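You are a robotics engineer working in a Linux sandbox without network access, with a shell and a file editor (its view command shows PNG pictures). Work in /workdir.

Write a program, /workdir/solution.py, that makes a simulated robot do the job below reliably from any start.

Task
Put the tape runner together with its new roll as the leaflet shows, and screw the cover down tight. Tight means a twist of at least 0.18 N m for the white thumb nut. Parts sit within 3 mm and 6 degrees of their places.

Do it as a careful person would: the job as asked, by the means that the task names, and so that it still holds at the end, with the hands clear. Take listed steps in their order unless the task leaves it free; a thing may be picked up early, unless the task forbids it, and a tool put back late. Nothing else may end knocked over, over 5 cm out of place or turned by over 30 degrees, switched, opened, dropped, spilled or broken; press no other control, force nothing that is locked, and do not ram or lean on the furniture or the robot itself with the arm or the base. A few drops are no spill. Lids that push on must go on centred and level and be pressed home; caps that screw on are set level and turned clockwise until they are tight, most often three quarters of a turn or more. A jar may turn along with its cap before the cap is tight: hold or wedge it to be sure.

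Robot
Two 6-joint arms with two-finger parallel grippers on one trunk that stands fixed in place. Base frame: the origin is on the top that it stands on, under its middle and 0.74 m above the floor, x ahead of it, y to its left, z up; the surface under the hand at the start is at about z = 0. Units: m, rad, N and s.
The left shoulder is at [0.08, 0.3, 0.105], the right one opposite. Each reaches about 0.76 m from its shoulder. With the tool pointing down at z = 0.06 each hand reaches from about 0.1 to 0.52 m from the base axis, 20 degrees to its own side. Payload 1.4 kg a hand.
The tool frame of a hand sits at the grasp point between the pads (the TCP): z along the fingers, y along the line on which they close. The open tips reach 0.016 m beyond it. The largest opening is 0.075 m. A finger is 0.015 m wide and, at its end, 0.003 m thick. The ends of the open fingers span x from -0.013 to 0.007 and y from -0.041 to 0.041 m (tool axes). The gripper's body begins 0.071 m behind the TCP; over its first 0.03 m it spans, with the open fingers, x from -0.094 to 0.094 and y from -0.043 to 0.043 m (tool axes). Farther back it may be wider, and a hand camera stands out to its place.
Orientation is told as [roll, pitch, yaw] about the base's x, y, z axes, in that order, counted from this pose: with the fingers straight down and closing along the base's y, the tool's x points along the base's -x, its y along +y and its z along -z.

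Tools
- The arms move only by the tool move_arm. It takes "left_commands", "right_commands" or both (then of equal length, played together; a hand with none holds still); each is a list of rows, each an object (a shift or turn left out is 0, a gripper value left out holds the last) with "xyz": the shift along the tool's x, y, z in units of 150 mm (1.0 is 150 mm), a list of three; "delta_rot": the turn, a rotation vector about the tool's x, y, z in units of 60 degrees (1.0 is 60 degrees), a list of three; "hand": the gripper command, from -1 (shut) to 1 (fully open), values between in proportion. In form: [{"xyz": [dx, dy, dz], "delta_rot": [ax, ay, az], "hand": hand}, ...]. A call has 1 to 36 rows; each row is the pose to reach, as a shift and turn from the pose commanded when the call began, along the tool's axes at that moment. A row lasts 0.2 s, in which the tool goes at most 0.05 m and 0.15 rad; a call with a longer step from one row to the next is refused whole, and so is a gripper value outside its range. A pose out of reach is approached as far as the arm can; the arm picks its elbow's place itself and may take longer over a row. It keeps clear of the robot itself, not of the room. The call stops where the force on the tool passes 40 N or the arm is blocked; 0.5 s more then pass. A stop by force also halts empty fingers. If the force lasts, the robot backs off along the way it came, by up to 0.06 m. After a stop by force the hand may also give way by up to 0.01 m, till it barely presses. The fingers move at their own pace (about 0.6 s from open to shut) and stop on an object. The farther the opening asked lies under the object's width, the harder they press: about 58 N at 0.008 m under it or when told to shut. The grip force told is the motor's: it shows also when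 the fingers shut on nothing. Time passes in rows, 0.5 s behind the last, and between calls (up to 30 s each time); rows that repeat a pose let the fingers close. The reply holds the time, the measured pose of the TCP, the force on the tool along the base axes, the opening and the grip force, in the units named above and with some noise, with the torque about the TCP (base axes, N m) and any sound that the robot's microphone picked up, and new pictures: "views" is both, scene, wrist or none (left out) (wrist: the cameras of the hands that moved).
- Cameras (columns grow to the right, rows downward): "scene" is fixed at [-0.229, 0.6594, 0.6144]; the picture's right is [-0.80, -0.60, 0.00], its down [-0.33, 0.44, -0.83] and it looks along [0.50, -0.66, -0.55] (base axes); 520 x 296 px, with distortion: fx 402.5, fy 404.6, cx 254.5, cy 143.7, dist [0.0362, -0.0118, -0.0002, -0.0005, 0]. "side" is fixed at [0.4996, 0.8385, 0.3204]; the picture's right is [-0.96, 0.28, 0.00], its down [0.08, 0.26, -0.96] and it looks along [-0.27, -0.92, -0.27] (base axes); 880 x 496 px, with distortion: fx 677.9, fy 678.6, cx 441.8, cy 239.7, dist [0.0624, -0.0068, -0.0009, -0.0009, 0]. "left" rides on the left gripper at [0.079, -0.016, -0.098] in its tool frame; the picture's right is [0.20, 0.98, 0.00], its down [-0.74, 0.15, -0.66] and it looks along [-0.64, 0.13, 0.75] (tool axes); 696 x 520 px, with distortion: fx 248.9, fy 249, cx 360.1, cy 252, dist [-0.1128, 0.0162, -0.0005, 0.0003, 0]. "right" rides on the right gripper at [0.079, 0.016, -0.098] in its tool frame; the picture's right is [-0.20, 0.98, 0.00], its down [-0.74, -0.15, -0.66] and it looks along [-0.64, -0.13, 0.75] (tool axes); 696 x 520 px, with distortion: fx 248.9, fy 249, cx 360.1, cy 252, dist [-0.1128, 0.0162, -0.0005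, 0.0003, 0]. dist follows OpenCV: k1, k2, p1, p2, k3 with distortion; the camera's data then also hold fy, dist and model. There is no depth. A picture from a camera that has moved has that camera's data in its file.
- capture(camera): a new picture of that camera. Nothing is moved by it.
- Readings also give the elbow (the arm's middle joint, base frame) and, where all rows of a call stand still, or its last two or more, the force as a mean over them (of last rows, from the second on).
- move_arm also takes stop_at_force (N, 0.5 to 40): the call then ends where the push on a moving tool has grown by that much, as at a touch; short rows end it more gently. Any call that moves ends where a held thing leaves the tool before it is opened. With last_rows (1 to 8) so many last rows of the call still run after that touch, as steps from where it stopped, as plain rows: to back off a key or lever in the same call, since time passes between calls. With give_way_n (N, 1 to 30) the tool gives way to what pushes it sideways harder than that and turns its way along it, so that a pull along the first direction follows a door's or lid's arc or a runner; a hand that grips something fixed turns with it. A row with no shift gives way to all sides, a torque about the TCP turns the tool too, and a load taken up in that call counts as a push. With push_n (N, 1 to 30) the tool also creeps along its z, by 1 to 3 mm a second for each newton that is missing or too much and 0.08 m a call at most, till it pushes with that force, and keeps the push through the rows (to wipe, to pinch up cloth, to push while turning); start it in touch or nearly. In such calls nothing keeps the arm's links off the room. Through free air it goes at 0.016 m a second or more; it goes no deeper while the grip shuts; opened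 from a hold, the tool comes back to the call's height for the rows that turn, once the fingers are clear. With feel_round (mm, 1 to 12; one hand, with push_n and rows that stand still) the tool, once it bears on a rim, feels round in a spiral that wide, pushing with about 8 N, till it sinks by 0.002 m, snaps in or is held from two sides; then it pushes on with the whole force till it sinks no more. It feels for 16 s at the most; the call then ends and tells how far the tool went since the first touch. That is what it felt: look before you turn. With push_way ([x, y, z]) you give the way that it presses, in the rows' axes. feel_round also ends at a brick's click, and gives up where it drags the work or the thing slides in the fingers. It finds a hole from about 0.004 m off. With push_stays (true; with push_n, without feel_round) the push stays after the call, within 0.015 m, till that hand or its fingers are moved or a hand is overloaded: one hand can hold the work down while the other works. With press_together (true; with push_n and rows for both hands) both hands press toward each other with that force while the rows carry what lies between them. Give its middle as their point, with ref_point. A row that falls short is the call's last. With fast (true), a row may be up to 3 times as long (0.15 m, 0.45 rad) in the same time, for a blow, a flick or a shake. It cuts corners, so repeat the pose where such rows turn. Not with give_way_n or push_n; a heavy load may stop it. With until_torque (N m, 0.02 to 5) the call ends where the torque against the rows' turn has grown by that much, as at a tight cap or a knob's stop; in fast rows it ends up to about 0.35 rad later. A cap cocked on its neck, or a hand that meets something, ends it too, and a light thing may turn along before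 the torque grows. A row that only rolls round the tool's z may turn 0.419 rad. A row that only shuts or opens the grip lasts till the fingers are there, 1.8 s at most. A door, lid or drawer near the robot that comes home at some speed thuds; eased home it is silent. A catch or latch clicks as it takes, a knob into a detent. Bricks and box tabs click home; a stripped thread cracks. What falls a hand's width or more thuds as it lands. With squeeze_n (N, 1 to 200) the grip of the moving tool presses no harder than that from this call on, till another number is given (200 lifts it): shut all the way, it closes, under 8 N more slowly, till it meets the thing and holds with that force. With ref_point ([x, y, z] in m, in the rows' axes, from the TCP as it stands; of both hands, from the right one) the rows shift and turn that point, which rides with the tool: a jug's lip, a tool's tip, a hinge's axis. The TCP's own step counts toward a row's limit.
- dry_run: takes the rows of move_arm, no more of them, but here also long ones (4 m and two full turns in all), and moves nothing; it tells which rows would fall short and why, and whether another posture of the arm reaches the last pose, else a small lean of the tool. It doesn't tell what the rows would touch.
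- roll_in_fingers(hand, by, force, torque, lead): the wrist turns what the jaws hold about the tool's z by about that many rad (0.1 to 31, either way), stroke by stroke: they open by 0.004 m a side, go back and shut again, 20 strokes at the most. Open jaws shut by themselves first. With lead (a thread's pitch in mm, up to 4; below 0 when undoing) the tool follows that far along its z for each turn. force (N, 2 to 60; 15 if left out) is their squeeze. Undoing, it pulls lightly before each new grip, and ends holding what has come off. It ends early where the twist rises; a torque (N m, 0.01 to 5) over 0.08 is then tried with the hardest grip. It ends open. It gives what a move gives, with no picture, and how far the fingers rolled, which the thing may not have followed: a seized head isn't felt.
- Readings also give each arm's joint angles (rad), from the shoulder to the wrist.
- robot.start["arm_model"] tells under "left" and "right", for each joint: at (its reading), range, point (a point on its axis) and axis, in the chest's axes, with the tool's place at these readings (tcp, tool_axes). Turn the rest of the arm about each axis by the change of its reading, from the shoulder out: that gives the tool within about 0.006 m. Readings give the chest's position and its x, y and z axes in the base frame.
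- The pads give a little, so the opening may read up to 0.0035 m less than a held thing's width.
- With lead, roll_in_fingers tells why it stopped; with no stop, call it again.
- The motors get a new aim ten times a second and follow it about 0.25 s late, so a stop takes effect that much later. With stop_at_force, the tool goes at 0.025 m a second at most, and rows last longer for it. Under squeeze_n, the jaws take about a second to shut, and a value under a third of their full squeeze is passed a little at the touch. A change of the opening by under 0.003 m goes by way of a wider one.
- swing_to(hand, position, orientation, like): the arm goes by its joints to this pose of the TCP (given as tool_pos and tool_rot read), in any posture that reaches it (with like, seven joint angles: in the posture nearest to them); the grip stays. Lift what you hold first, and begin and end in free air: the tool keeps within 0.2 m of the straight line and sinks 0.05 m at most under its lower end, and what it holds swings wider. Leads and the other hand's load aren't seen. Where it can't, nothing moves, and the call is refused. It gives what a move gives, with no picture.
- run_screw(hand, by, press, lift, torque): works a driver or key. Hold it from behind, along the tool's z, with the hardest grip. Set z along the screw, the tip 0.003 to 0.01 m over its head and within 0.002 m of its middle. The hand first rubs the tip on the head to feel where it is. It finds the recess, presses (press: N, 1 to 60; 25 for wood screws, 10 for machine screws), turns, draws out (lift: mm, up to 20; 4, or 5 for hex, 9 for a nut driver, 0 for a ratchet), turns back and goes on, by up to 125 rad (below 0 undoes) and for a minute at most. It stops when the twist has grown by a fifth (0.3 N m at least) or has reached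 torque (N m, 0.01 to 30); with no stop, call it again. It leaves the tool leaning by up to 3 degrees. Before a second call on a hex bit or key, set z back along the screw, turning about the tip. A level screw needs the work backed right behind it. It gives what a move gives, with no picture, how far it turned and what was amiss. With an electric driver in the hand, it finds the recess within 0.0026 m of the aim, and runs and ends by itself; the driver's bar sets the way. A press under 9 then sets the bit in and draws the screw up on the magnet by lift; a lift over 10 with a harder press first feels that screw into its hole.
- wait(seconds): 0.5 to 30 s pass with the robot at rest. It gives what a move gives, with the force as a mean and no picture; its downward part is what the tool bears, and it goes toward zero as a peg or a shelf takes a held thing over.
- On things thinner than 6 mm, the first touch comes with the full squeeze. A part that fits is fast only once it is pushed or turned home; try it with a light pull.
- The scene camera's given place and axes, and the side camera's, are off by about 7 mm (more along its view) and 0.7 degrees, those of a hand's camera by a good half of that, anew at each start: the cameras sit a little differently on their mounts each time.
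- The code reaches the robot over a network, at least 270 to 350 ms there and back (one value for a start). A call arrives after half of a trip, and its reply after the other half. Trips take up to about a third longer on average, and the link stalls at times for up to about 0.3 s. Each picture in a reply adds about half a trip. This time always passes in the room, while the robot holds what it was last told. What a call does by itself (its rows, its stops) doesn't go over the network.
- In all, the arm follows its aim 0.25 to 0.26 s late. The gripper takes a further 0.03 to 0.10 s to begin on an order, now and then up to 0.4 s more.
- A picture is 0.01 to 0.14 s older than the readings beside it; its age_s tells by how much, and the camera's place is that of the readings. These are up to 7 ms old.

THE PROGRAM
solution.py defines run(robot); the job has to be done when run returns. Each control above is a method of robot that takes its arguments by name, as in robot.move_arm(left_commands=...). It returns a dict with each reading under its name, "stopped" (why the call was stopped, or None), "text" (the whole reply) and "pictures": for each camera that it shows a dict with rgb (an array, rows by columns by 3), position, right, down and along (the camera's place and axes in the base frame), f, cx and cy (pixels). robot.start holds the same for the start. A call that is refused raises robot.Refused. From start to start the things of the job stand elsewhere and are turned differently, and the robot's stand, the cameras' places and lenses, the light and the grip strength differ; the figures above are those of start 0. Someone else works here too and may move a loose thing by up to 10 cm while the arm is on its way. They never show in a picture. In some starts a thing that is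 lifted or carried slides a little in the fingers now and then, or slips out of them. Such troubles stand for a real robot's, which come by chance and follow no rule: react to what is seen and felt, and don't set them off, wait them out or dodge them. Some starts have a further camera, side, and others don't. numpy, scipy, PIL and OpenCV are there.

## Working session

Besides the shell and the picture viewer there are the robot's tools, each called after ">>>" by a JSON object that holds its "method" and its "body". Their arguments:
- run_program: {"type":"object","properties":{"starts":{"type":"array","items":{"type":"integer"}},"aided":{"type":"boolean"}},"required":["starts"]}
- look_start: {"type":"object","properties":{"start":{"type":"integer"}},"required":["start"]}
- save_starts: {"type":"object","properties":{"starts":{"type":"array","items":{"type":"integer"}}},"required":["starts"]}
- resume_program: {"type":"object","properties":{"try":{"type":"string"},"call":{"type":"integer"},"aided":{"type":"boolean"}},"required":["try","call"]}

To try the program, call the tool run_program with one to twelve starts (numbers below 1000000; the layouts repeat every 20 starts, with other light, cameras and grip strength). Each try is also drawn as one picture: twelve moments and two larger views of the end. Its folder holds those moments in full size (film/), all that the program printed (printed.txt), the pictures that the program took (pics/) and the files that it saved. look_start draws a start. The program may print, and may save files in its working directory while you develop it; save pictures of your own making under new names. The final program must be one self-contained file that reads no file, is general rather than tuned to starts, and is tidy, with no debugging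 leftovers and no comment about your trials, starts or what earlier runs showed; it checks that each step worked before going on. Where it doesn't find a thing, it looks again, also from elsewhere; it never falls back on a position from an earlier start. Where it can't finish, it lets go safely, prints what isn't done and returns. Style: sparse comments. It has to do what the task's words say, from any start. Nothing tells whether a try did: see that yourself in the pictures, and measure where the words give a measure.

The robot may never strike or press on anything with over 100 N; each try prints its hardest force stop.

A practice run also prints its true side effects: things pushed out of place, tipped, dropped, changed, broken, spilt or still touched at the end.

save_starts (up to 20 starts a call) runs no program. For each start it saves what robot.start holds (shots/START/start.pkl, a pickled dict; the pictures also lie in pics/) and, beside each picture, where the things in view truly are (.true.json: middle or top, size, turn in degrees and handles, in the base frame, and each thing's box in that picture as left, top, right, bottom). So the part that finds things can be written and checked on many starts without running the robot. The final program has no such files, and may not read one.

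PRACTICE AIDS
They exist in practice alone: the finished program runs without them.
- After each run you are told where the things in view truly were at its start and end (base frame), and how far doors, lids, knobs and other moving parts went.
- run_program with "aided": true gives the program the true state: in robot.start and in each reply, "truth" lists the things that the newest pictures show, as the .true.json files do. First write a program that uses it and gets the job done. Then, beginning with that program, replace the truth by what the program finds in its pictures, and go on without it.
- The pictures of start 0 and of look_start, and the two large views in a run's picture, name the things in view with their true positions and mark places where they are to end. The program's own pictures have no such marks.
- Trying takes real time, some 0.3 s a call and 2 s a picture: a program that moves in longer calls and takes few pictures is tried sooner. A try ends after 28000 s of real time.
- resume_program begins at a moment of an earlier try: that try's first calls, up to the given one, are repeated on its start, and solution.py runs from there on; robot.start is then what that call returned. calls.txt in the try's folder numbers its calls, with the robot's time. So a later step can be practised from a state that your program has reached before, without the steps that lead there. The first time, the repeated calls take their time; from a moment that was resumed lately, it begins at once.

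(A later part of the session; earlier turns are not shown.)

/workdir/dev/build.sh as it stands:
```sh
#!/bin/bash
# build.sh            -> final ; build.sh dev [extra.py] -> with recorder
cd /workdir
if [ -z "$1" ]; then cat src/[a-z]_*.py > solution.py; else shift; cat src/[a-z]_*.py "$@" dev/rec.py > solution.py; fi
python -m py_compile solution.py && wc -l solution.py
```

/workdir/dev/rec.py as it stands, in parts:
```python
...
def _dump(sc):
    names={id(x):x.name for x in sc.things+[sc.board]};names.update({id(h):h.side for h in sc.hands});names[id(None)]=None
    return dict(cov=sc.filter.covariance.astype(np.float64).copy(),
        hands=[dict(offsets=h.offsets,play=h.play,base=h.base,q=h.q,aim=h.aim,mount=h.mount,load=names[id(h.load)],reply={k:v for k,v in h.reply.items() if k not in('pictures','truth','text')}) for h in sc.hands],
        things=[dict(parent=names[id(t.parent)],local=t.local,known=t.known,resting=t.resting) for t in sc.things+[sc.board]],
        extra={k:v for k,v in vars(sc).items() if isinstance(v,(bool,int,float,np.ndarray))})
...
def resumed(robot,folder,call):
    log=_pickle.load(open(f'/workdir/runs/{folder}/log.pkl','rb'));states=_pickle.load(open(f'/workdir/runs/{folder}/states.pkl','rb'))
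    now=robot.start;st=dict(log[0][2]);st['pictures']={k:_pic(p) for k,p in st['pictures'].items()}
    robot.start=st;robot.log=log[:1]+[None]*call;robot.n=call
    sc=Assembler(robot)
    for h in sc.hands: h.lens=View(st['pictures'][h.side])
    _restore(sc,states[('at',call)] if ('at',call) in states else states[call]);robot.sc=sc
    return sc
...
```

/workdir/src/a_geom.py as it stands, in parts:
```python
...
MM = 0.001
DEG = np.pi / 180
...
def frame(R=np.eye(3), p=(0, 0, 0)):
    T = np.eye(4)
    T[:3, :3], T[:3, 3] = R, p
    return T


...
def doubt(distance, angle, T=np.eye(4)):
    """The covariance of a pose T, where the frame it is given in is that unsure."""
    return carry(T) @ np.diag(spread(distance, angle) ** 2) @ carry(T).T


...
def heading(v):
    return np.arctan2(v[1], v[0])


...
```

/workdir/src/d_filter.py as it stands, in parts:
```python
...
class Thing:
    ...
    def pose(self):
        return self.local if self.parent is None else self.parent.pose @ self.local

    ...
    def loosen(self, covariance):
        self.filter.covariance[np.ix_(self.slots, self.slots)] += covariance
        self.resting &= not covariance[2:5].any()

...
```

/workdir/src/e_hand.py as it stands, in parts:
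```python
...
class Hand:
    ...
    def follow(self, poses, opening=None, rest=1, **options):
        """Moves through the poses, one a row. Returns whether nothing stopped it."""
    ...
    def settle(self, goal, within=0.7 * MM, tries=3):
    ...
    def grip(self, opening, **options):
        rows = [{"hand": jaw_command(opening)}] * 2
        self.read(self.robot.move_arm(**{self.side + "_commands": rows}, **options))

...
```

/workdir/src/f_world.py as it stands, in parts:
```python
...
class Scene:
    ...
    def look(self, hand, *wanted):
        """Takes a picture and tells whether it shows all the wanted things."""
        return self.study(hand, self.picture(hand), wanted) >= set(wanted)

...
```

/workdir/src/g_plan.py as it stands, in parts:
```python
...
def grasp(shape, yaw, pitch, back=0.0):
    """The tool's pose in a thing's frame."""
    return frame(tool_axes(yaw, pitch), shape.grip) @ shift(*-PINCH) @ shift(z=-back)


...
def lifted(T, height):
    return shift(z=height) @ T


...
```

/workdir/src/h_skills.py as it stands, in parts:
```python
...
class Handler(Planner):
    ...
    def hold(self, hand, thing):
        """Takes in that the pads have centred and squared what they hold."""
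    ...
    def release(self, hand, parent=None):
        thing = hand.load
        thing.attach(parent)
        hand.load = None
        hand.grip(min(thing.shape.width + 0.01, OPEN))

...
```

```bash
cd /workdir; cat runs/017_start0/trace.txt | grep -v '^#' | cut -c1-330 | head -150
```

```text
  strain [(-120, inf), (-105, inf), (-90, inf), (-75, inf), (-60, np.float64(0.8)), (-45, np.float64(0.4)), (-30, np.float64(0.4)), (-15, np.float64(0.3)), (0, np.float64(0.3)), (15, np.float64(0.2)), (30, np.float64(0.2)), (45, np.float64(0.2)), (60, np.float64(0.2)), (75, np.float64(0.2)), (90, np.float64(0.2)), (105, np.float
   196 mv r n7 at [275.   6.  68.] short [ 1.5 -0.4  1.3] [-0.6 -0.6 -0.6] F[ 0.6 -0.2 12.8] w26.3  misfit [0.2 1.2 3.2] [-0.3 -0.2  0. ]
  stroke 0 turned 23 [-0.23, -0.13, 0.06] None [('cover', [0.28, 0.048, 0.035], -90.0, 0), ('b nut', [0.28, 0.006, 0.057], 16.0, 0)] ['t: 349.2']
   197 grip (0.0376,) -> 36.9 F[ 0.  -0.4  0.3] 
   198 mv r n21 at [280.   1.  62.] short [-1.   1.1  6.3] [0.8 0.2 1. ] F[1.9 2.1 0.4] w36.9  
   199 see cover True q0.99 sc0.70 sh0.41 su1 d[-0.7  0.3 -0.2] [ 0.1 -0.  -0. ] tilt0.4 misfit [-0.9  0.3 -0.1] [ 0.4  0.1 -0.1]
   199 see thumb nut True q0.91 sc0.44 sh1.00 su2 d[-0.9 -0.7 -1.7] [-0.2 -0.1  0.2] tilt0.1 misfit [1.1 0.8 4.7] [-0.1 -0.2  0. ]
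   200 mv r n1 at [280.   3.  65.] short [-1.6  0.6  5. ] [0.4 0.3 0.8] F[ 0.1 -0.2 -1.9] w36.9  
   201 mv r n1 at [280.   4.  67.] short [-1.3 -0.5  3.2] [0.4 0.3 0.8] F[-1.  -1.7 -1.1] w36.9  
   202 grip (0,) -> 26.3 F[0.3 0.  0. ] 
   203 mv r n24 at [275.   6.  65.] short [0.4 0.9 5.1] [ 0.1  0.2 -0.5] F[ 2.5 -0.9 14.2] w26.3  misfit [-0.   0.9  2.1] [-0.8  0.5  0. ]
  stroke 1 turned 149 [-0.08, -0.19, 0.05] None [('cover', [0.28, 0.048, 0.035], -90.0, 0), ('b nut', [0.279, 0.005, 0.056], -133.0, 0)] ['t: 366.6']
   204 grip (0.0376,) -> 37.1 F[ 0.2 -0.7  0.2] 
   205 mv r n21 at [279.   2.  62.] short [-0.6 -0.4  5.6] [ 0.2 -0.1  0.8] F[1.6 1.6 0.8] w37.1  
   206 see cover True q0.99 sc0.70 sh0.43 su1 d[-0.9 -0.1 -0.3] [ 0.1 -0.1 -0.1] tilt0.4 misfit [-1.   0.2 -0.2] [ 0.3  0.  -0.1]
   206 see thumb nut True q0.89 sc0.43 sh1.00 su2 d[-1.4 -0.2 -2.1] [-0.4 -0.5  0.1] tilt0.4 misfit [0.8 0.9 4. ] [-0.3  0.2  0. ]
   207 mv r n1 at [279.   5.  65.] short [-0.6 -1.9  4.8] [-0.1  0.1  0.7] F[ 0.4 -0.8 -1.7] w37.1  
   208 mv r n1 at [279.   5.  66.] short [-0.6 -2.   3.4] [-0.   0.2  0.4] F[-0.5  0.1 -0.2] w37.1  
   209 grip (0,) -> 26.0 F[2.1 1.3 0.4] 
   210 mv r n24 at [276.   5.  64.] short [-0.8  2.   5.5] [ 0.3  0.8 -0.5] F[ 3.7 -0.2 15.8] w26.0  misfit [-0.3  0.7  1.8] [-0.6  0.1  0. ]
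  stroke 2 turned 149 [-0.49, 0.11, 0.05] None [('cover', [0.28, 0.048, 0.035], -91.0, 0), ('b nut', [0.279, 0.005, 0.056], 77.0, 0)] ['t: 383.5']
   211 grip (0.0376,) -> 37.1 F[2.4 0.8 6.2] 
   212 mv r n21 at [277.   5.  62.] short [ 1.9 -2.7  5. ] [-0.  -0.9  0.6] F[2.2 2.8 0.3] w37.1  
   213 see cover True q0.98 sc0.72 sh0.48 su0 d[ 0.2  0.1 -0.1] [ 0.1 -0.   0.6] tilt0.3 misfit [-1.   0.2 -0.2] [ 0.3  0.  -0.1]
   213 see thumb nut True q0.97 sc0.55 sh1.00 su3 d[-1.3 -0.3 -2.2] [-0.8 -1.  -0.1] tilt0.7 misfit [0.8 0.9 3.9] [ 0.6 -0.3  0. ]
   214 mv r n1 at [278.   5.  65.] short [ 0.9 -2.7  4.2] [-0.2 -0.5  0.3] F[ 1.1  0.8 -1.2] w37.1  
   215 mv r n1 at [278.   5.  66.] short [ 0.5 -2.4  3.4] [-0.4 -0.5  0.4] F[2.  2.1 0.9] w37.1  
   216 grip (0,) -> 26.0 F[-0.8 -2.   0. ] 
   217 mv r n24 at [276.   4.  64.] short [-0.9  1.9  5.4] [ 0.3  0.6 -0.3] F[ 2.5 -2.2 11.1] w26.0  misfit [0.2 1.8 1.6] [-0.5  0.2  0. ]
  stroke 3 turned 149 [-0.12, -0.02, 0.06] None [('cover', [0.28, 0.048, 0.035], -91.0, 0), ('b nut', [0.278, 0.005, 0.056], -73.0, 0)] ['t: 401.4']
   218 grip (0.0376,) -> 37.0 F[ 0.5 -0.9  2.7] 
   219 mv r n21 at [276.   6.  63.] short [ 1.3 -4.2  4.1] [-0.3 -0.9  0.7] F[-0.2 -1.2  0.1] w37.0  
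   220 see cover True q0.99 sc0.72 sh0.50 su1 d[-0.5  0.5 -0.1] [ 0.1 -0.   0.5] tilt0.3 misfit [-0.9  0.2 -0.2] [ 0.3 -0.  -0.1]
   220 see thumb nut True q0.97 sc0.50 sh1.00 su2 d[-0.4 -0.9 -1.8] [-0.8 -1.1 -0.1] tilt0.8 misfit [0.8 0.9 3.3] [ 0.7 -0.4  0. ]
   221 mv r n1 at [277.   5.  65.] short [ 1.5 -1.9  4.1] [-0.5 -0.6  0.6] F[1.4 2.1 0.8] w37.0  
   222 mv r n1 at [277.   5.  65.] short [ 1.3 -2.1  3.7] [-0.5 -0.6  0.6] F[ 1.3 -0.3 -1. ] w37.0  
   223 grip (0,) -> 26.0 F[-1.4 -1.9  0.4] 
   224 mv r n24 at [276.   4.  64.] short [-1.4  2.2  4.6] [ 0.4  0.6 -1.1] F[ 3.7 -2.3 14.1] w26.0  misfit [-0.1  1.5  0.7] [-0.7  0.4  0. ]
  stroke 4 turned 148 [-0.11, -0.05, 0.07] None [('cover', [0.279, 0.048, 0.035], -92.0, 0), ('b nut', [0.277, 0.005, 0.055], 138.0, 0)] ['t: 418.4']
   225 grip (0.0376,) -> 38.1 F[ 2.3 -0.2  4.4] 
   226 mv r n21 at [275.   6.  62.] short [ 2.7 -4.   4.2] [-0.7 -0.8  1.1] F[2.7 3.1 1.3] w38.3  
   227 see cover True q0.99 sc0.71 sh0.48 su1 d[-1.4  0.4 -0.1] [ 0.1 -0.1  0.2] tilt0.3 misfit [-0.9  0.1 -0.2] [ 0.2 -0.  -0.1]
   227 see thumb nut True q0.99 sc0.54 sh1.00 su2 d[-0.5 -0.6 -2. ] [-0.5 -1.2 -0.4] tilt0.6 misfit [0.2 1.  2.7] [ 0.4 -0.4  0. ]
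   228 mv r n1 at [275.   6.  64.] short [ 2.1 -3.9  4.3] [-0.6 -0.5  0.5] F[ 0.9  1.4 -1.1] w38.3  
   229 mv r n1 at [276.   6.  65.] short [ 1.3 -3.4  3.5] [-0.6 -0.5  0.4] F[ 0.4  1.8 -0.4] w38.3  
   230 grip (0,) -> 25.9 F[-1.  -1.1  0.1] 
   231 mv r n24 at [276.   2.  63.] short [-2.9  3.4  5. ] [ 0.6  0.9 -0.8] F[ 4.2 -2.  12.4] w25.9  misfit [-1.7  1.2  0.7] [-0.6  0.4  0. ]
  stroke 5 turned 149 [-0.06, -0.01, 0.03] None [('cover', [0.279, 0.048, 0.035], -93.0, 0), ('b nut', [0.276, 0.004, 0.055], -12.0, 0)] ['t: 435.4']
   232 grip (0.0376,) -> 37.7 F[2.8 0.3 6.1] 
   233 mv r n21 at [274.   5.  62.] short [ 3.3 -4.3  4.1] [-0.8 -1.1  1.1] F[1.7 2.6 0.7] w38.2  
   234 see cover True q0.96 sc0.70 sh0.51 su2 d[-0.5  1.3 -0.1] [ 0.1 -0.   1.1] tilt0.3 misfit [-0.9  0.1 -0.2] [ 0.2 -0.1 -0. ]
   234 see thumb nut True q0.98 sc0.54 sh1.00 su3 d[-1.1 -1.  -2. ] [-0.5 -1.2  0.5] tilt0.5 misfit [-0.3  0.7  2.7] [ 0.4 -0.3  0. ]
   235 mv r n1 at [274.   6.  64.] short [ 2.6 -4.4  4.1] [-0.9 -0.9  0.9] F[-0.5 -0.8 -1.4] w38.2  
   236 mv r n1 at [274.   6.  66.] short [ 2.2 -4.4  1.8] [-0.8 -0.7  0.7] F[-0.9 -1.  -1.1] w38.2  
   237 grip (0,) -> 26.2 F[1.2 2.6 0.1] 
   238 mv r n24 at [275.   2.  65.] short [-2.4  2.7  3.6] [ 0.6  1.1 -0.3] F[ 4.5 -1.5 14. ] w26.1  misfit [-1.3  2.8  0.8] [-0.7  0.3  0. ]
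  stroke 6 turned 149 [-0.3, 0.05, 0.04] None [('cover', [0.278, 0.047, 0.035], -94.0, 0), ('b nut', [0.275, 0.004, 0.054], -162.0, 0)] ['t: 452.8']
   239 grip (0.0376,) -> 37.1 F[-0.4 -1.1  1.1] 
   240 mv r n21 at [270.   5.  63.] short [ 3.8 -3.9  3.5] [-0.7 -1.3  0.5] F[1.1 2.7 0.8] w37.1  
   241 see cover True q0.96 sc0.70 sh0.52 su2 d[-0.3  1.1 -0. ] [ 0.1 -0.   1.3] tilt0.3 misfit [-0.9  0.1 -0.2] [ 0.2 -0.1 -0. ]
   241 see thumb nut True q0.95 sc0.58 sh1.00 su3 d[ 0.2 -2.  -1.7] [-0.2 -0.5 -0.1] tilt0.2 misfit [-0.4  0.9  2.4] [-0.3  0.   0. ]
   242 mv r n1 at [273.   5.  64.] short [ 2.7 -4.2  3.7] [-0.9 -1.1  0.4] F[-0.2 -0.2 -1.7] w37.1  
   243 mv r n1 at [273.   5.  66.] short [ 2.2 -4.2  1.8] [-0.7 -0.7  0.4] F[-0.3 -0.9 -0.7] w37.1  
   244 grip (0,) -> 26.4 F[-0.5 -0.5  0.8] 
   245 mv r n24 at [274.   2.  64.] short [-2.6  2.9  3.3] [ 0.8  1.  -0.3] F[ 5.2 -2.5 12.5] w26.2  misfit [-1.3  2.1  0.9] [-0.2  0.3  0. ]
  stroke 7 turned 149 [-0.1, 0.0, 0.03] None [('cover', [0.278, 0.047, 0.035], -95.0, 0), ('b nut', [0.274, 0.004, 0.054], 49.0, 0)] ['t: 470.2']
   246 grip (0.0376,) -> 37.3 F[0.3 0.8 0.1] 
   247 mv r n21 at [271.   4.  62.] short [ 3.1 -3.5  4. ] [-0.7 -1.2  0.6] F[1.9 2.8 0.5] w37.3  
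   248 see cover True q0.98 sc0.71 sh0.50 su1 d[-0.5  0.8 -0. ] [ 0.  -0.   0.7] tilt0.3 misfit [-0.9  0.1 -0.2] [ 0.2 -0.1 -0. ]
   248 see thumb nut True q1.00 sc0.58 sh1.00 su2 d[-0.1 -1.3 -1.4] [-0.1 -0.9  0.9] tilt0.7 misfit [-0.6  0.9  2.1] [ 0.5 -0.4  0. ]
   249 mv r n1 at [271.   4.  64.] short [ 3.6 -2.9  4. ] [-0.7 -1.   0.5] F[ 1.7 -0.3 -0.7] w37.3  
   250 mv r n1 at [272.   5.  65.] short [ 2.3 -4.1  2.1] [-0.7 -0.7  0.3] F[-1.9 -3.1 -1.1] w37.3  
   251 grip (0,) -> 26.4 F[-0.3  2.1  1. ] 
   252 mv r n24 at [274.   2.  64.] short [-2.4  2.6  3.2] [ 0.7  0.9 -0.6] F[ 4.8 -2.4 12.4] w25.9  misfit [-1.3  1.8  0.5] [-0.7  0.4  0. ]
  stroke 8 turned 149 [0.03, -0.07, 0.04] None [('cover', [0.278, 0.047, 0.035], -96.0, 0), ('b nut', [0.273, 0.004, 0.053], -100.0, 0)] ['t: 487.4']
   253 grip (0.0376,) -> 37.1 F[2.  0.1 3.6] 
   254 mv r n21 at [271.   4.  62.] short [ 2.7 -3.4  4.1] [-0.8 -0.8  1. ] F[1.7 2.4 0.2] w37.1  
   255 see cover True q0.97 sc0.69 sh0.50 su1 d[-0.6  0.9  0.1] [0.1 0.  0.8] tilt0.2 misfit [-0.9  0.1 -0.2] [ 0.2 -0.1 -0. ]
   255 see thumb nut True q0.99 sc0.57 sh1.00 su1 d[-0.3 -1.1 -1.1] [-0.4 -0.5 -0. ] tilt0.3 misfit [-0.6  0.9  1.6] [-0.   0.2  0. ]
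   256 mv r n1 at [272.   4.  65.] short [ 1.7 -3.6  2.3] [-0.9 -0.8  0.9] F[-1.2 -1.1 -1.3] w37.1  
   257 mv r n1 at [272.   4.  65.] short [ 2.  -3.1  2.4] [-0.6 -0.6  0.7] F[1.2 2.1 0.1] w37.1  
   258 grip (0,) -> 26.4 F[1.3 1.2 0.1] 
   259 mv r n24 at [273.   1.  63.] short [-2.2  2.8  4.2] [ 0.5  1.  -0.4] F[ 3.7 -2.6 10.2] w26.4  misfit [-1.5  1.5 -0.1] [-0.1 -0.1  0. ]
  stroke 9 turned 149 [-0.16, 0.02, 0.05] None [('cover', [0.278, 0.047, 0.035], -96.0, 0), ('b nut', [0.272, 0.003, 0.053], 110.0, 0)] ['t: 504.6']
   260 grip (0.0376,) -> 37.1 F[ 1.7 -1.1  4.7] 
   261 mv r n21 at [270.   1.  62.] short [ 3.1 -1.1  3.6] [ 0.1 -1.3  1. ] F[1.  2.4 1. ] w37.2  
   262 see cover True q0.97 sc0.72 sh0.48 su1 d[-0.8  0.9 -0. ] [ 0.  -0.   0.8] tilt0.2 misfit [-0.8  0.1 -0.2] [ 0.2 -0.1 -0. ]
   262 see thumb nut True q0.99 sc0.59 sh1.00 su2 d[-0.5 -0.9 -1.4] [-0.5 -0.7 -0.2] tilt0.9 misfit [-0.8  0.8  1.2] [ 0.7 -0.4  0. ]
   263 mv r n1 at [270.   4.  64.] short [ 2.4 -3.5  2.4] [-0.7 -0.7  0.6] F[-0.9 -2.8 -0.6] w37.2  
   264 mv r n1 at [271.   4.  64.] short [ 2.  -3.3  2.2] [-0.8 -0.7  0.5] F[-0.5  0.5  0.9] w37.2  
   265 grip (0,) -> 26.2 F[ 1.3  1.  -0.6] 
   266 mv r n24 at [272.   1.  63.] short [-2.6  2.5  3.8] [ 0.6  0.9 -0.8] F[ 4.8 -1.6 13.3] w26.1  misfit [-1.5  1.6 -0.3] [-0.9  0.4  0. ]
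  stroke 10 turned 149 [-0.24, 0.05, 0.09] None [('cover', [0.277, 0.047, 0.035], -97.0, 0), ('b nut', [0.271, 0.004, 0.053], -39.0, 0)] ['t: 521.9']
   267 grip (0.0376,) -> 37.4 F[0.1 0.  4. ] 
   268 mv r n21 at [268.   2.  62.] short [ 4.  -2.1  3.5] [-0.1 -1.3  1.2] F[1.4 1.5 1.5] w37.4  
   269 see cover True q0.99 sc0.72 sh0.46 su2 d[-1.6  0.5 -0. ] [ 0.1 -0.1  0.7] tilt0.2 misfit [-0.8  0.1 -0.2] [ 0.2 -0.1 -0. ]
   269 see thumb nut True q0.97 sc0.58 sh1.00 su1 d[-0.3 -1.2 -1.3] [-0.2 -0.6 -0.8] tilt0.3 misfit [-1.   0.4  0.9] [-0.4  0.   0. ]
   270 mv r n1 at [269.   4.  62.] short [ 3.3 -2.8  3.9] [-0.4 -1.   0.8] F[ 0.3  0.4 -1.1] w37.4  
   271 mv r n1 at [269.   4.  63.] short [ 2.8 -2.9  3.3] [-0.5 -1.   0.7] F[-0.4  0.4 -1.2] w37.4  
   272 grip (0,) -> 26.7 F[-0.7 -1.  -0.7] 
   273 mv r n24 at [271.   2.  62.] short [-2.4  2.4  4.8] [ 0.6  0.9 -0.8] F[ 2.3 -3.8 10.7] w26.7  misfit [-1.3  2.1 -1.2] [0. 0. 0.]
  stroke 11 turned 149 [0.16, -0.1, 0.0] None [('cover', [0.277, 0.048, 0.035], -98.0, 0), ('b nut', [0.27, 0.004, 0.052], 176.0, 0)] ['t: 538.7']
   274 grip (0.0376,) -> 37.6 F[ 2.  -1.4  7.2] 
   275 mv r n21 at [267.   1.  61.] short [ 3.5 -0.2  3. ] [ 0.3 -1.2  1.5] F[-0.5 -0.7  1.2] w37.6  
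   276 see cover True q0.99 sc0.73 sh0.45 su2 d[-2.   0.   0.1] [ 0.1 -0.   1. ] tilt0.2 misfit [-0.8  0.1 -0.2] [ 0.2 -0.1 -0. ]
   276 see thumb nut True q0.97 sc0.55 sh1.00 su2 d[-0.1 -1.5 -1.5] [0.1 0.1 1.2] tilt0.1 misfit [-0.8  0.5  0.3] [-0.1  0.   0. ]
   277 mv r n1 at [269.   7.  63.] short [ 2.2 -4.9  2.4] [-1.  -0.7  0.6] F[-1.4 -2.5 -0.3] w37.6  
   278 mv r n1 at [270.   6.  63.] short [ 1.5 -3.6  3. ] [-1.  -0.9  0.5] F[0.7 0.7 0.3] w37.6  
   279 grip (0,) -> 26.7 F[-1.2 -3.2 -0.6] 
   280 mv r n24 at [271.   3.  61.] short [-3.   2.9  4.4] [ 0.4  0.9 -0.7] F[ 2.9 -3.5 11.1] w26.6  misfit [-1.3  1.2 -1.7] [ 0.1 -0.2  0. ]
  stroke 12 turned 149 [0.24, -0.19, 0.01] None [('cover', [0.276, 0.049, 0.035], -99.0, 0), ('b nut', [0.269, 0.006, 0.052], 35.0, 0)] ['t: 555.7']
   281 grip (0.0376,) -> 37.4 F[ 3.6 -2.8 10.7] 
   282 mv r n21 at [267.   1.  61.] short [3.7 0.4 2.3] [ 0.5 -1.1  1.5] F[2.  0.9 1.8] w37.5  
   283 see cover True q0.99 sc0.72 sh0.44 su3 d[-2.3  0.7 -0.1] [ 0.1 -0.1  0.7] tilt0.2 misfit [-0.8  0.1 -0.2] [ 0.2 -0.1 -0. ]
   283 see thumb nut True q0.94 sc0.58 sh1.00 su1 d[-1.  -0.7 -1.3] [-0.3 -0.6 -0.7] tilt0.9 misfit [-0.6  0.7 -0.4] [ 0.7 -0.5  0. ]
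   284 mv r n1 at [266.   9.  62.] short [ 4.  -6.3  3.4] [-1.2 -0.8  0.6] F[1.2 1.8 0.8] w37.5  
   285 mv r n1 at [267.   9.  62.] short [ 2.6 -5.5  2.6] [-1.2 -0.9  0.3] F[-0.1  0.5 -1.9] w37.5  
   286 grip (0,) -> 25.9 F[ 0.1 -0.1  0.8] 
   287 mv r n24 at [272.   2.  62.] short [-4.7  4.7  3. ] [ 0.9  1.3 -1.2] F[ 4.2 -6.4 10.8] w25.9  misfit [-1.7  1.1 -2. ] [-0.8  0.4  0. ]
  stroke 13 turned 148 [0.36, -0.22, 0.09] None [('cover', [0.275, 0.05, 0.035], -100.0, 0), ('b nut', [0.268, 0.007, 0.052], -107.0, 0)] ['t: 573.8']
   288 grip (0.0376,) -> 38.0 F[ 1.5 -3.6  6.6] 
   289 mv r n21 at [264.   3.  61.] short [ 4.9 -1.2  2.1] [ 0.2 -1.2  1.7] F[1.9 0.9 1.6] w37.9  
   290 see cover True q0.98 sc0.70 sh0.45 su6 d[-3.4  0.1 -0. ] [ 0.1 -0.1  0.7] tilt0.2 misfit [-0.8  0.1 -0.2] [ 0.2 -0.1 -0. ]
   290 see thumb nut True q0.94 sc0.58 sh1.00 su2 d[-1.7 -0.9 -1.6] [-0.2 -0.6 -0.3] tilt0.3 misfit [-0.8  0.4 -0.4] [-0.3  0.1  0. ]
   291 mv r n1 at [264.  11.  63.] short [ 4.3 -5.8  2.3] [-1.5 -1.5  1.5] F[-0.7 -1.2 -1.1] w37.9  
   292 mv r n1 at [265.  11.  63.] short [ 4.  -6.4  2.1] [-1.5 -1.5  0.6] F[0.3 0.8 0.3] w37.9  
   293 grip (0,) -> 26.2 F[-1.1 -3.1 -1.2] 
   294 mv r n24 at [268.   5.  61.] short [-3.2  3.1  3.8] [ 0.8  1.4 -0.8] F[ 4.8 -3.3 12.4] w26.2  misfit [-0.9  4.  -2.1] [ 0.4 -0.1  0. ]
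  stroke 14 turned 149 [-0.04, -0.1, 0.05] None [('cover', [0.274, 0.052, 0.035], -102.0, 0), ('b nut', [0.264, 0.009, 0.051], 116.0, 0)] ['t: 590.8']
   295 grip (0.0376,) -> 36.9 F[ 1.2 -5.4  8.9] 
```

```bash
cd /workdir; cat > dev/x6.py <<'E'
def tr(r):
    return [(t['name'][-5:],t['centre'],t['yaw'],t['tilt']) for t in r.get('truth',[]) if 'nut' in t['name'] or 'cover' in t['name']]
def run(robot):
    sc=resumed(robot,'017_start0',269)
    h=sc.hands[1];nut=sc.nut;h.aim=h.reading
    hi=120*DEG;span=150*DEG
    def at(y): return frame(p=nut.pose[:3,3])@grasp(nut.shape,y,0,1.5*MM)
    def sweep(a,b,dz=0): return [lifted(at(y),dz) for y in np.linspace(a,b,int(abs(a-b)/0.13)+2)[1:]]
    for k in range(7):
        h.follow(sweep(heading(-h.pose[:2,0]),hi))
        sc.look(h,nut,sc.cover)
        h.settle(at(hi),1.0*MM,3)
        h.grip(0);sc.hold(h,nut)
        REC.states[('at',REC.n)]=_dump(sc)
        for j in range(5):
            a=heading(-h.pose[:2,0])
            h.follow(sweep(a,hi-span*(j+1)/5,-7*MM),until_torque=0.5,rest=3)
            r=h.reply;print('  stroke',k,'turned',round((a-heading(-h.pose[:2,0]))/DEG),r['right_torque'],r['right_gripper_force'],r.get('sound'),tr(r),[l for l in r['text'].split('\n') if not l.startswith(('left','right','chest','t:'))])
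            if h.stopped: break
        h.follow([at(heading(-h.pose[:2,0]))])
        sc.release(h,sc.case)
        nut.loosen(doubt([0.7*MM,0.7*MM,1*MM],[0.02,0.02,0.01]));sc.case.loosen(doubt([1*MM,1*MM,0],[0,0,0.03]))
E
dev/build.sh dev dev/x6.py
```

```text
1786 solution.py
```

>>> {"method": "resume_program", "body": {"try": "017_start0", "call": 269, "aided": true}}

```text
start 0: the program ran to its end; ended at 684 s after 83 calls; force stops 0; side effects: none; picture: runs/018_start0/film.png
truly, at the start (base frame, m): tape runner case middle [0.28, 0.048, 0.033], turned -90.0 degrees; large drive wheel middle [0.424, 0.046, 0.021], turned -133.0 degrees; small drive wheel middle [0.459, 0.333, 0.021], turned -79.0 degrees; new tape roll middle [0.21, 0.296, 0.016], turned 146.0 degrees; red winding spool middle [0.384, 0.203, 0.016], turned -56.0 degrees; black nose roller middle [0.195, -0.03, 0.018], turned 76.0 degrees; green guide roller middle [0.16, -0.185, 0.01], turned -94.0 degrees; tape runner cover middle [0.366, -0.196, 0.031], turned -122.0 degrees; white thumb nut middle [0.229, -0.09, 0.015], turned 99.0 degrees; runner project board middle [0.32, 0.04, 0.004], turned -90.0 degrees; leaflet middle [0.586, 0.045, 0.133], turned -90.0 degrees
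truly, at the end (base frame, m): tape runner case middle [0.29, 0.022, 0.033], turned -149.0 degrees; black nose roller middle [0.36, 0.064, 0.023], turned 17.0 degrees; green guide roller middle [0.332, 0.042, 0.023], turned -79.0 degrees; tape runner cover middle [0.29, 0.023, 0.035], turned -149.0 degrees; white thumb nut middle [0.252, -0.001, 0.051], turned -89.0 degrees; runner project board middle [0.319, 0.041, 0.004], turned -90.0 degrees; leaflet middle [0.586, 0.045, 0.133], turned -90.0 degrees

calls 352 pics 7 cpu 2
```

```bash
cd /workdir; cat runs/018_start0/trace.txt | grep -v '^#' | sed 's/misfit.*//' | cut -c1-230 | head -150
```

```text
   270 mv r n1 at [271.   2.  66.] short [ 0.8 -1.9  0.7] [-0.6 -0.5 -0.3] F[1.1 2.1 0.6] w37.4  
   271 see cover True q0.98 sc0.71 sh0.49 su1 d[-1.1  0.5 -0. ] [ 0.  -0.   0.7] tilt0.2 
   271 see thumb nut True q0.95 sc0.55 sh1.00 su2 d[-0.4 -1.3 -0.9] [-0.7 -0.8 -1.4] tilt0.2 
   272 mv r n1 at [272.   4.  68.] short [-0.2 -2.7 -0.5] [-0.8  0.1 -0.5] F[ 0.  -1.7  0. ] w37.4  
   273 mv r n1 at [272.   3.  67.] short [ 0.1 -1.9  0.5] [-0.7  0.1 -0.4] F[ 0.7  0.8 -0.5] w37.4  
   274 mv r n1 at [272.   3.  67.] short [ 0.1 -1.9  0.5] [-0.7  0.1 -0.4] F[0.7 1.5 0.5] w37.4  
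   275 grip (0,) -> 26.7 F[ 0.6 -0.3 -0.1] 
   276 mv r n5 at [272.   1.  66.] short [-1.  -0.2 -5. ] [-0.5  0.4 -0.7] F[0.4 1.7 9.9] w26.7  
  stroke 0 turned 30 [-0.12, 0.37, 0.0] 57.8 None [('cover', [0.277, 0.048, 0.036], -97.0, 0), ('b nut', [0.271, 0.004, 0.053], -64.0, 0)] []
   277 mv r n5 at [271.   1.  65.] short [-0.7 -0.6 -5.6] [-0.4  0.5 -0.5] F[ 1.5  2.7 16.8] w26.7  
  stroke 0 turned 30 [-0.02, 0.05, 0.0] 58.1 None [('cover', [0.277, 0.048, 0.035], -98.0, 0), ('b nut', [0.271, 0.004, 0.052], -94.0, 0)] []
   278 mv r n5 at [271.   1.  64.] short [-0.8 -0.4 -6. ] [-0.6  0.8 -0. ] F[ 2.6  2.5 19.3] w26.7  
  stroke 0 turned 31 [-0.29, -0.12, 0.04] 58.2 None [('cover', [0.277, 0.048, 0.035], -98.0, 0), ('b nut', [0.271, 0.004, 0.052], -125.0, 0)] []
   279 mv r n5 at [269.   1.  64.] short [-0.  -0.1 -5.7] [-0.3  0.2  0. ] F[ 2.6  2.5 21.4] w26.7  
  stroke 0 turned 30 [-0.59, -0.1, 0.05] 58.0 None [('cover', [0.277, 0.047, 0.036], -98.0, 0), ('b nut', [0.27, 0.004, 0.052], -156.0, 0)] []
   280 mv r n5 at [268.   2.  63.] short [ 0.2  1.2 -5. ] [-0.2 -0.1 -0.5] F[ 3.4 -3.5 23.7] w26.7  
  stroke 0 turned 30 [-0.29, -0.12, 0.03] 58.4 None [('cover', [0.276, 0.048, 0.035], -98.0, 0), ('b nut', [0.27, 0.004, 0.052], 175.0, 0)] []
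   281 mv r n1 at [268.   3.  64.] short [-1.6 -0.4 -1.1] [-0.4  0.1  0.2] F[ 3.2 -3.7 16.7] w26.7  
   282 grip (0.0376,) -> 37.6 F[ 0.5 -1.5  7.9] 
   283 mv r n21 at [272.  -4.  61.] short [-2.4  4.7  4.1] [1.6 0.8 0.9] F[2.1 1.7 2.6] w37.6  
   284 see cover True q0.96 sc0.71 sh0.39 su3 d[-1.7  1.3 -0.3] [ 0.  -0.1  0.6] tilt0.2 
   284 see thumb nut True q0.93 sc0.51 sh1.00 su3 d[-0.3 -1.6 -1.9] [-0.   0.3 -0.1] tilt0.5 
   285 mv r n1 at [269.   2.  63.] short [ 1.  -0.7  4. ] [ 0.  -0.7  0.5] F[-0.9 -2.3  0.3] w37.6  
   286 mv r n1 at [269.   3.  63.] short [ 1.1 -1.3  4.3] [-0.1 -0.3  0.2] F[ 0.4  0.6 -0.6] w37.6  
   287 mv r n1 at [269.   3.  63.] short [ 0.9 -1.4  3.8] [-0.1 -0.3  0.3] F[ 0.4  1.3 -0.7] w37.6  
   288 grip (0,) -> 26.6 F[-0.8 -1.  -0.2] 
   289 mv r n5 at [269.   3.  62.] short [ 0.5 -1.8 -2.3] [-0.2  0.2 -1. ] F[-0.7 -2.4  6.1] w26.6  
  stroke 1 turned 29 [0.0, 0.29, 0.0] 58.4 None [('cover', [0.276, 0.047, 0.036], -99.0, 0), ('b nut', [0.269, 0.004, 0.053], 146.0, 1)] []
   290 mv r n5 at [268.   2.  61.] short [-1.  -0.9 -2.8] [-0.5  0.4 -1. ] F[ 2.6  1.  12.9] w26.6  
  stroke 1 turned 30 [0.12, 0.22, 0.07] 58.0 None [('cover', [0.276, 0.047, 0.035], -100.0, 0), ('b nut', [0.269, 0.003, 0.052], 116.0, 0)] []
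   291 mv r n5 at [268.   2.  61.] short [-1.8 -0.5 -3.5] [-0.3  0.5 -0.6] F[ 1.9 -2.8 10.9] w26.6  
  stroke 1 turned 30 [0.3, 0.04, 0.05] 58.3 None [('cover', [0.276, 0.047, 0.035], -100.0, 0), ('b nut', [0.268, 0.003, 0.052], 85.0, 0)] []
   292 mv r n5 at [268.   2.  61.] short [-1.5  0.9 -3.1] [-0.   0.4 -0. ] F[ 3.8 -0.8 17.3] w26.6  
  stroke 1 turned 31 [-0.05, -0.09, 0.05] 58.2 None [('cover', [0.276, 0.047, 0.035], -100.0, 0), ('b nut', [0.268, 0.003, 0.052], 54.0, 0)] []
   293 mv r n5 at [267.   1.  60.] short [-0.7  1.8 -3.3] [ 0.1  0.2 -0.2] F[ 4.6 -3.  19. ] w26.6  
  stroke 1 turned 30 [-0.36, -0.02, 0.08] 57.9 None [('cover', [0.275, 0.047, 0.035], -100.0, 0), ('b nut', [0.267, 0.004, 0.052], 25.0, 0)] []
   294 mv r n1 at [267.   2.  62.] short [-1.2  0.2  2.2] [0.1 0.4 0.1] F[ 1.7 -4.8  7.3] w26.6  
   295 grip (0.0376,) -> 37.6 F[-0.1 -1.   3. ] 
   296 mv r n21 at [268.  -7.  61.] short [0.9 6.1 3.6] [ 1.9 -0.   1.4] F[-0.2 -2.1  1.2] w37.6  
   297 see cover True q0.90 sc0.64 sh0.43 su8 d[-1.1  2.6 -0.1] [-0.1 -0.   2.4] tilt0.2 
   297 see thumb nut True q0.93 sc0.47 sh1.00 su3 d[-0.8 -2.  -1.7] [-0.1 -0.4  0.6] tilt0.3 
   298 mv r n1 at [266.   3.  62.] short [ 1.8 -1.7  4.9] [-0.2 -0.5  0.6] F[0.3 1.6 0.1] w37.6  
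   299 mv r n1 at [267.   2.  62.] short [ 1.1 -1.5  4.1] [-0.2 -0.4  0.5] F[ 0.5  0.  -1.5] w37.6  
   300 mv r n1 at [267.   4.  65.] short [ 0.6 -3.1  2. ] [-0.4 -0.3  0.3] F[-1.1 -1.2  0.1] w37.6  
   301 grip (0,) -> 26.7 F[2.2 1.4 2. ] 
   302 mv r n5 at [267.   2.  64.] short [-0.3 -1.8 -3.9] [-0.3  0.2 -1. ] F[ 0.  -0.8  9.2] w26.7  
  stroke 2 turned 29 [0.07, 0.33, 0.01] 58.3 None [('cover', [0.276, 0.047, 0.036], -101.0, 0), ('b nut', [0.267, 0.004, 0.052], -4.0, 0)] []
   303 mv r n5 at [267.   2.  63.] short [-1.  -2.2 -4.6] [-0.7  0.5 -0.7] F[ 1.1  1.1 13.4] w26.7  
  stroke 2 turned 30 [0.15, -0.04, 0.01] 57.9 None [('cover', [0.276, 0.047, 0.035], -101.0, 0), ('b nut', [0.267, 0.003, 0.052], -35.0, 0)] []
   304 mv r n5 at [267.   2.  62.] short [-2.3 -1.  -4.6] [-0.6  0.8 -0.5] F[ 0.5 -0.7 16.2] w26.7  
  stroke 2 turned 30 [-0.15, -0.22, 0.03] 57.9 None [('cover', [0.276, 0.046, 0.035], -101.0, 0), ('b nut', [0.267, 0.003, 0.052], -65.0, 0)] []
   305 mv r n5 at [267.   1.  62.] short [-2.2  0.4 -5. ] [-0.2  0.7 -0.3] F[ 3.3  0.  20.8] w26.7  
  stroke 2 turned 30 [-0.27, -0.12, 0.02] 58.3 None [('cover', [0.275, 0.046, 0.035], -102.0, 0), ('b nut', [0.266, 0.003, 0.051], -96.0, 0)] []
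   306 mv r n5 at [265.   1.  61.] short [-0.8  1.8 -4.2] [0.  0.3 0.4] F[ 4.4 -4.  23.1] w26.7  
  stroke 2 turned 31 [-0.32, 0.02, -0.02] 58.3 None [('cover', [0.275, 0.047, 0.035], -102.0, 0), ('b nut', [0.266, 0.003, 0.051], -126.0, 0)] []
   307 mv r n1 at [265.   2.  62.] short [-2.6  0.7  0.3] [-0.1  0.5  0.5] F[ 3.9 -3.5 14.9] w26.7  
   308 grip (0.0376,) -> 37.7 F[ 0.7 -3.2  8.3] 
   309 mv r n21 at [266. -10.  62.] short [-0.2  9.7  2.5] [3.1 0.5 1.1] F[2.9 0.9 3.5] w37.5  
   310 see cover True q0.92 sc0.66 sh0.37 su5 d[-2.   1.6 -0.3] [-0.  -0.1  1.2] tilt0.2 
   310 see thumb nut True q0.88 sc0.52 sh0.95 su4 d[-0.7 -2.  -2.1] [0.  0.4 1.4] tilt0.3 
   311 mv r n2 at [264.  -4.  62.] short [2.  4.6 4.5] [ 1.4 -0.4  0.7] F[ 0.2 -1.6  0.3] w37.5  
   312 mv r n1 at [264.   3.  62.] short [ 2.  -2.4  4.2] [-0.3 -0.9  0.4] F[-0.6 -1.1 -0.6] w37.6  
   313 mv r n1 at [264.   4.  62.] short [ 1.7 -2.8  4. ] [-0.6 -0.8  0.3] F[1.1 2.3 0.8] w37.6  
   314 grip (0,) -> 26.6 F[1.5 3.2 2.6] 
   315 mv r n5 at [264.   3.  61.] short [ 0.6 -2.6 -2. ] [-0.6 -0.2 -1. ] F[-0.2 -1.9  7. ] w26.6  
  stroke 3 turned 29 [0.07, 0.22, 0.07] 58.5 None [('cover', [0.274, 0.047, 0.036], -103.0, 0), ('b nut', [0.264, 0.004, 0.052], -152.0, 0)] []
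   316 mv r n5 at [265.   3.  60.] short [-1.7 -2.1 -2.5] [-0.7  0.4 -0.8] F[ 1.6  0.4 11.3] w26.5  
  stroke 3 turned 30 [-0.01, 0.07, 0.09] 57.5 None [('cover', [0.274, 0.046, 0.035], -103.0, 0), ('b nut', [0.264, 0.004, 0.051], 178.0, 0)] []
   317 mv r n5 at [265.   2.  60.] short [-2.1 -1.4 -2.8] [-0.6  0.8 -0.8] F[ 3.4 -0.5 13.4] w26.5  
  stroke 3 turned 30 [0.13, -0.01, 0.05] 58.1 None [('cover', [0.274, 0.046, 0.035], -103.0, 0), ('b nut', [0.264, 0.004, 0.051], 147.0, 0)] []
   318 mv r n5 at [264.   2.  60.] short [-2.6  0.3 -2.9] [-0.2  0.7 -0.1] F[ 4.4 -0.9 17.6] w26.6  
  stroke 3 turned 31 [-0.27, -0.12, 0.09] 57.7 None [('cover', [0.273, 0.047, 0.035], -103.0, 0), ('b nut', [0.263, 0.004, 0.051], 117.0, 0)] []
   319 mv r n5 at [263.   1.  60.] short [-1.8  1.5 -2.9] [ 0.2  0.5 -0.2] F[ 5.5 -3.6 21.7] w26.6  
  stroke 3 turned 30 [-0.38, -0.11, 0.08] 58.2 None [('cover', [0.273, 0.047, 0.035], -104.0, 0), ('b nut', [0.262, 0.004, 0.051], 87.0, 0)] []
   320 mv r n1 at [261.   3.  61.] short [-0.6  0.1  2.3] [0.1 0.2 0.4] F[ 0.  -5.4  5.9] w26.6  
   321 grip (0.0376,) -> 37.8 F[ 1.  -3.   4.5] 
   322 mv r n21 at [259.  -6.  62.] short [2.  6.8 3.2] [ 2.  -0.5  1.5] F[1.9 0.1 3. ] w37.8  
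   323 see cover True q0.92 sc0.69 sh0.31 su3 d[-5.2  3.7 -0.6] [1.9 1.1 4. ] tilt2.1 
   323 see thumb nut True q0.91 sc0.55 sh1.00 su1 d[-2.4  0.4 -1. ] [ 0.2 -0.5 -0.7] tilt1.1 
   324 mv r n1 at [257.   4.  62.] short [ 3.3 -1.5  4.1] [ 0.2 -0.5  0.3] F[0.1 0.6 0.8] w37.8  
   325 mv r n1 at [257.   5.  62.] short [ 2.6 -2.1  4.1] [-0.1 -0.7  0.1] F[-0.5  0.3 -0.7] w37.8  
   326 mv r n1 at [258.   4.  62.] short [ 2.  -1.9  3.5] [-0.2 -0.8  0.1] F[ 0.3  0.7 -0.8] w37.8  
   327 grip (0,) -> 26.5 F[ 0.1 -0.5  0.5] 
   328 mv r n5 at [260.   5.  61.] short [-0.6 -3.  -2.7] [-1.  -0.1 -1.2] F[ 0.2 -0.5  6.1] w26.5  
  stroke 4 turned 29 [-0.07, 0.29, 0.03] 57.9 None [('cover', [0.271, 0.048, 0.036], -107.0, 0), ('b nut', [0.259, 0.006, 0.051], 57.0, 0)] []
   329 mv r n5 at [260.   5.  61.] short [-1.2 -2.7 -3.2] [-1.   0.5 -1. ] F[ 2.  -0.3  9.9] w26.4  
  stroke 4 turned 30 [0.09, 0.14, 0.08] 57.8 None [('cover', [0.271, 0.047, 0.035], -107.0, 0), ('b nut', [0.258, 0.005, 0.051], 27.0, 0)] []
   330 mv r n5 at [260.   4.  61.] short [-2.6 -1.  -3.4] [-0.6  0.8 -1.9] F[ 3.7 -0.1 15.3] w26.4  
  stroke 4 turned 29 [0.22, -0.05, 0.3] 58.1 None [('cover', [0.271, 0.047, 0.035], -108.0, 0), ('b nut', [0.258, 0.005, 0.051], -2.0, 0)] []
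   331 mv r n5 at [260.   3.  60.] short [-3.3  1.1 -3.2] [-0.4  0.9 -3.4] F[ 2.8 -0.9 18.7] w26.5  
  stroke 4 turned 29 [-0.03, -0.23, 0.58] 58.4 None [('cover', [0.273, 0.047, 0.035], -110.0, 0), ('b nut', [0.258, 0.005, 0.051], -30.0, 0)] []
   332 mv r n5 at [257.   4.  60.] short [ 0.1  0.7 -3.5] [-0.2  0.2 -0.6] F[ 2.6 -3.5 17.5] w26.6  
  stroke 4 turned 33 [0.07, -0.17, 0.29] 58.4 None [('cover', [0.273, 0.047, 0.035], -112.0, 0), ('b nut', [0.257, 0.006, 0.051], -52.0, 0)] []
   333 mv r n1 at [254.   5.  61.] short [-0.6  0.4  2.4] [ 0.  -0.   1.4] F[-1.1 -5.5  5.3] w26.6  
   334 grip (0.0376,) -> 37.4 F[-0.3 -3.3  7.3] 
   335 mv r n21 at [254.  -3.  62.] short [1.3 6.4 2.3] [ 2.1 -0.2  2.3] F[0.6 0.2 3. ] w37.3  
   336 see cover True q0.90 sc0.68 sh0.42 su4 d[-4.7  4.4  0. ] [-0.8 -0.6  7.8] tilt1.4 
   336 see thumb nut True q0.97 sc0.58 sh0.90 su1 d[-1.6 -0.1 -1.5] [-0.  -0.8  0.7] tilt0.4 
   337 mv r n1 at [252.   8.  62.] short [ 2.1 -2.9  3.6] [-0.2 -0.7  1.2] F[ 2.  -0.1  0.4] w37.4  
   338 mv r n1 at [253.   7.  62.] short [ 1.3 -2.4  3.5] [-0.2 -0.7  1.2] F[ 0.3 -0.3 -1.4] w37.4  
   339 mv r n1 at [254.   7.  63.] short [-0.  -2.1  2.1] [-0.5 -0.5  0.4] F[1. 2. 0.] w37.4  
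   340 grip (0,) -> 26.4 F[-0.4 -0.8 -0.4] 
   341 mv r n4 at [255.   2.  63.] short [-1.4  2.4 -4.5] [  0.6   0.  -10.6] F[1.4 2.1 1.9] w26.3 stopped in row 4 (right hand): the torque grew by the amount asked; the commanded pose is now the measured one 
  stroke 5 turned 19 [0.12, 0.04, -0.05] 58.8 None [('cover', [0.281, 0.038, 0.035], -130.0, 0), ('b nut', [0.253, 0.004, 0.051], -70.0, 0)] ['stopped in row 4 (right hand): the torque grew by the amount asked; the commanded pose 
   342 mv r n1 at [255.   1.  64.] short [ 0.1 -2.1  1.6] [-0.2 -0.2 -0.1] F[2.  3.5 2.1] w26.3  
   343 grip (0.0376,) -> 37.1 F[ 0.8  2.4 -0.2] 
   344 mv r n3 at [256.  -2.  64.] short [0.7 1.1 2. ] [ 0.2 -0.1  0.1] F[1.2 2.1 0.7] w37.1  
   345 see cover False q0.50 sc0.36 sh0.47 su13 d[0. 0. 0.] [0. 0. 0.] tilt1.5 
   345 see thumb nut True q0.99 sc0.58 sh0.95 su1 d[-1.7  1.3 -0. ] [-0.1 -0.1  0.6] tilt0.4 
   346 mv r n1 at [254.  -1.  64.] short [0.  0.2 1.5] [-0.  -0.3 -0.2] F[ 0.  -0.3 -0.9] w37.1  
   347 mv r n1 at [254.  -0.  64.] short [0.  0.1 1.4] [-0.  -0.3 -0.2] F[-0.1 -0.3 -1.6] w37.1  
   348 mv r n1 at [254.  -1.  65.] short [0.  0.2 1.1] [-0.  -0.3 -0.2] F[ 0.4  0.2 -1.4] w37.1  
   349 grip (0,) -> 26.4 F[ 2.4  2.6 -0.3] 
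   350 mv r n5 at [254.  -5.  65.] short [-0.7  4.  -6.4] [  1.1   0.2 -11.1] F[-0.2  1.3  1. ] w26.4 stopped in row 5 (right hand): the torque grew by the amount asked; the commanded pose is now the measured one 
  stroke 6 turned 19 [0.05, -0.06, 0.01] 57.7 None [('cover', [0.29, 0.023, 0.035], -149.0, 0), ('b nut', [0.252, 0.0, 0.051], -89.0, 0)] ['stopped in row 5 (right hand): the torque grew by the amount asked; the commanded pose is 
   351 mv r n1 at [254.  -6.  66.] short [-0.2 -0.3 -0.2] [0.2 0.4 0.1] F[0.  3.8 3.7] w26.4  
   352 grip (0.0376,) -> 37.1 F[-0.2 -1.  -0.6] 
```

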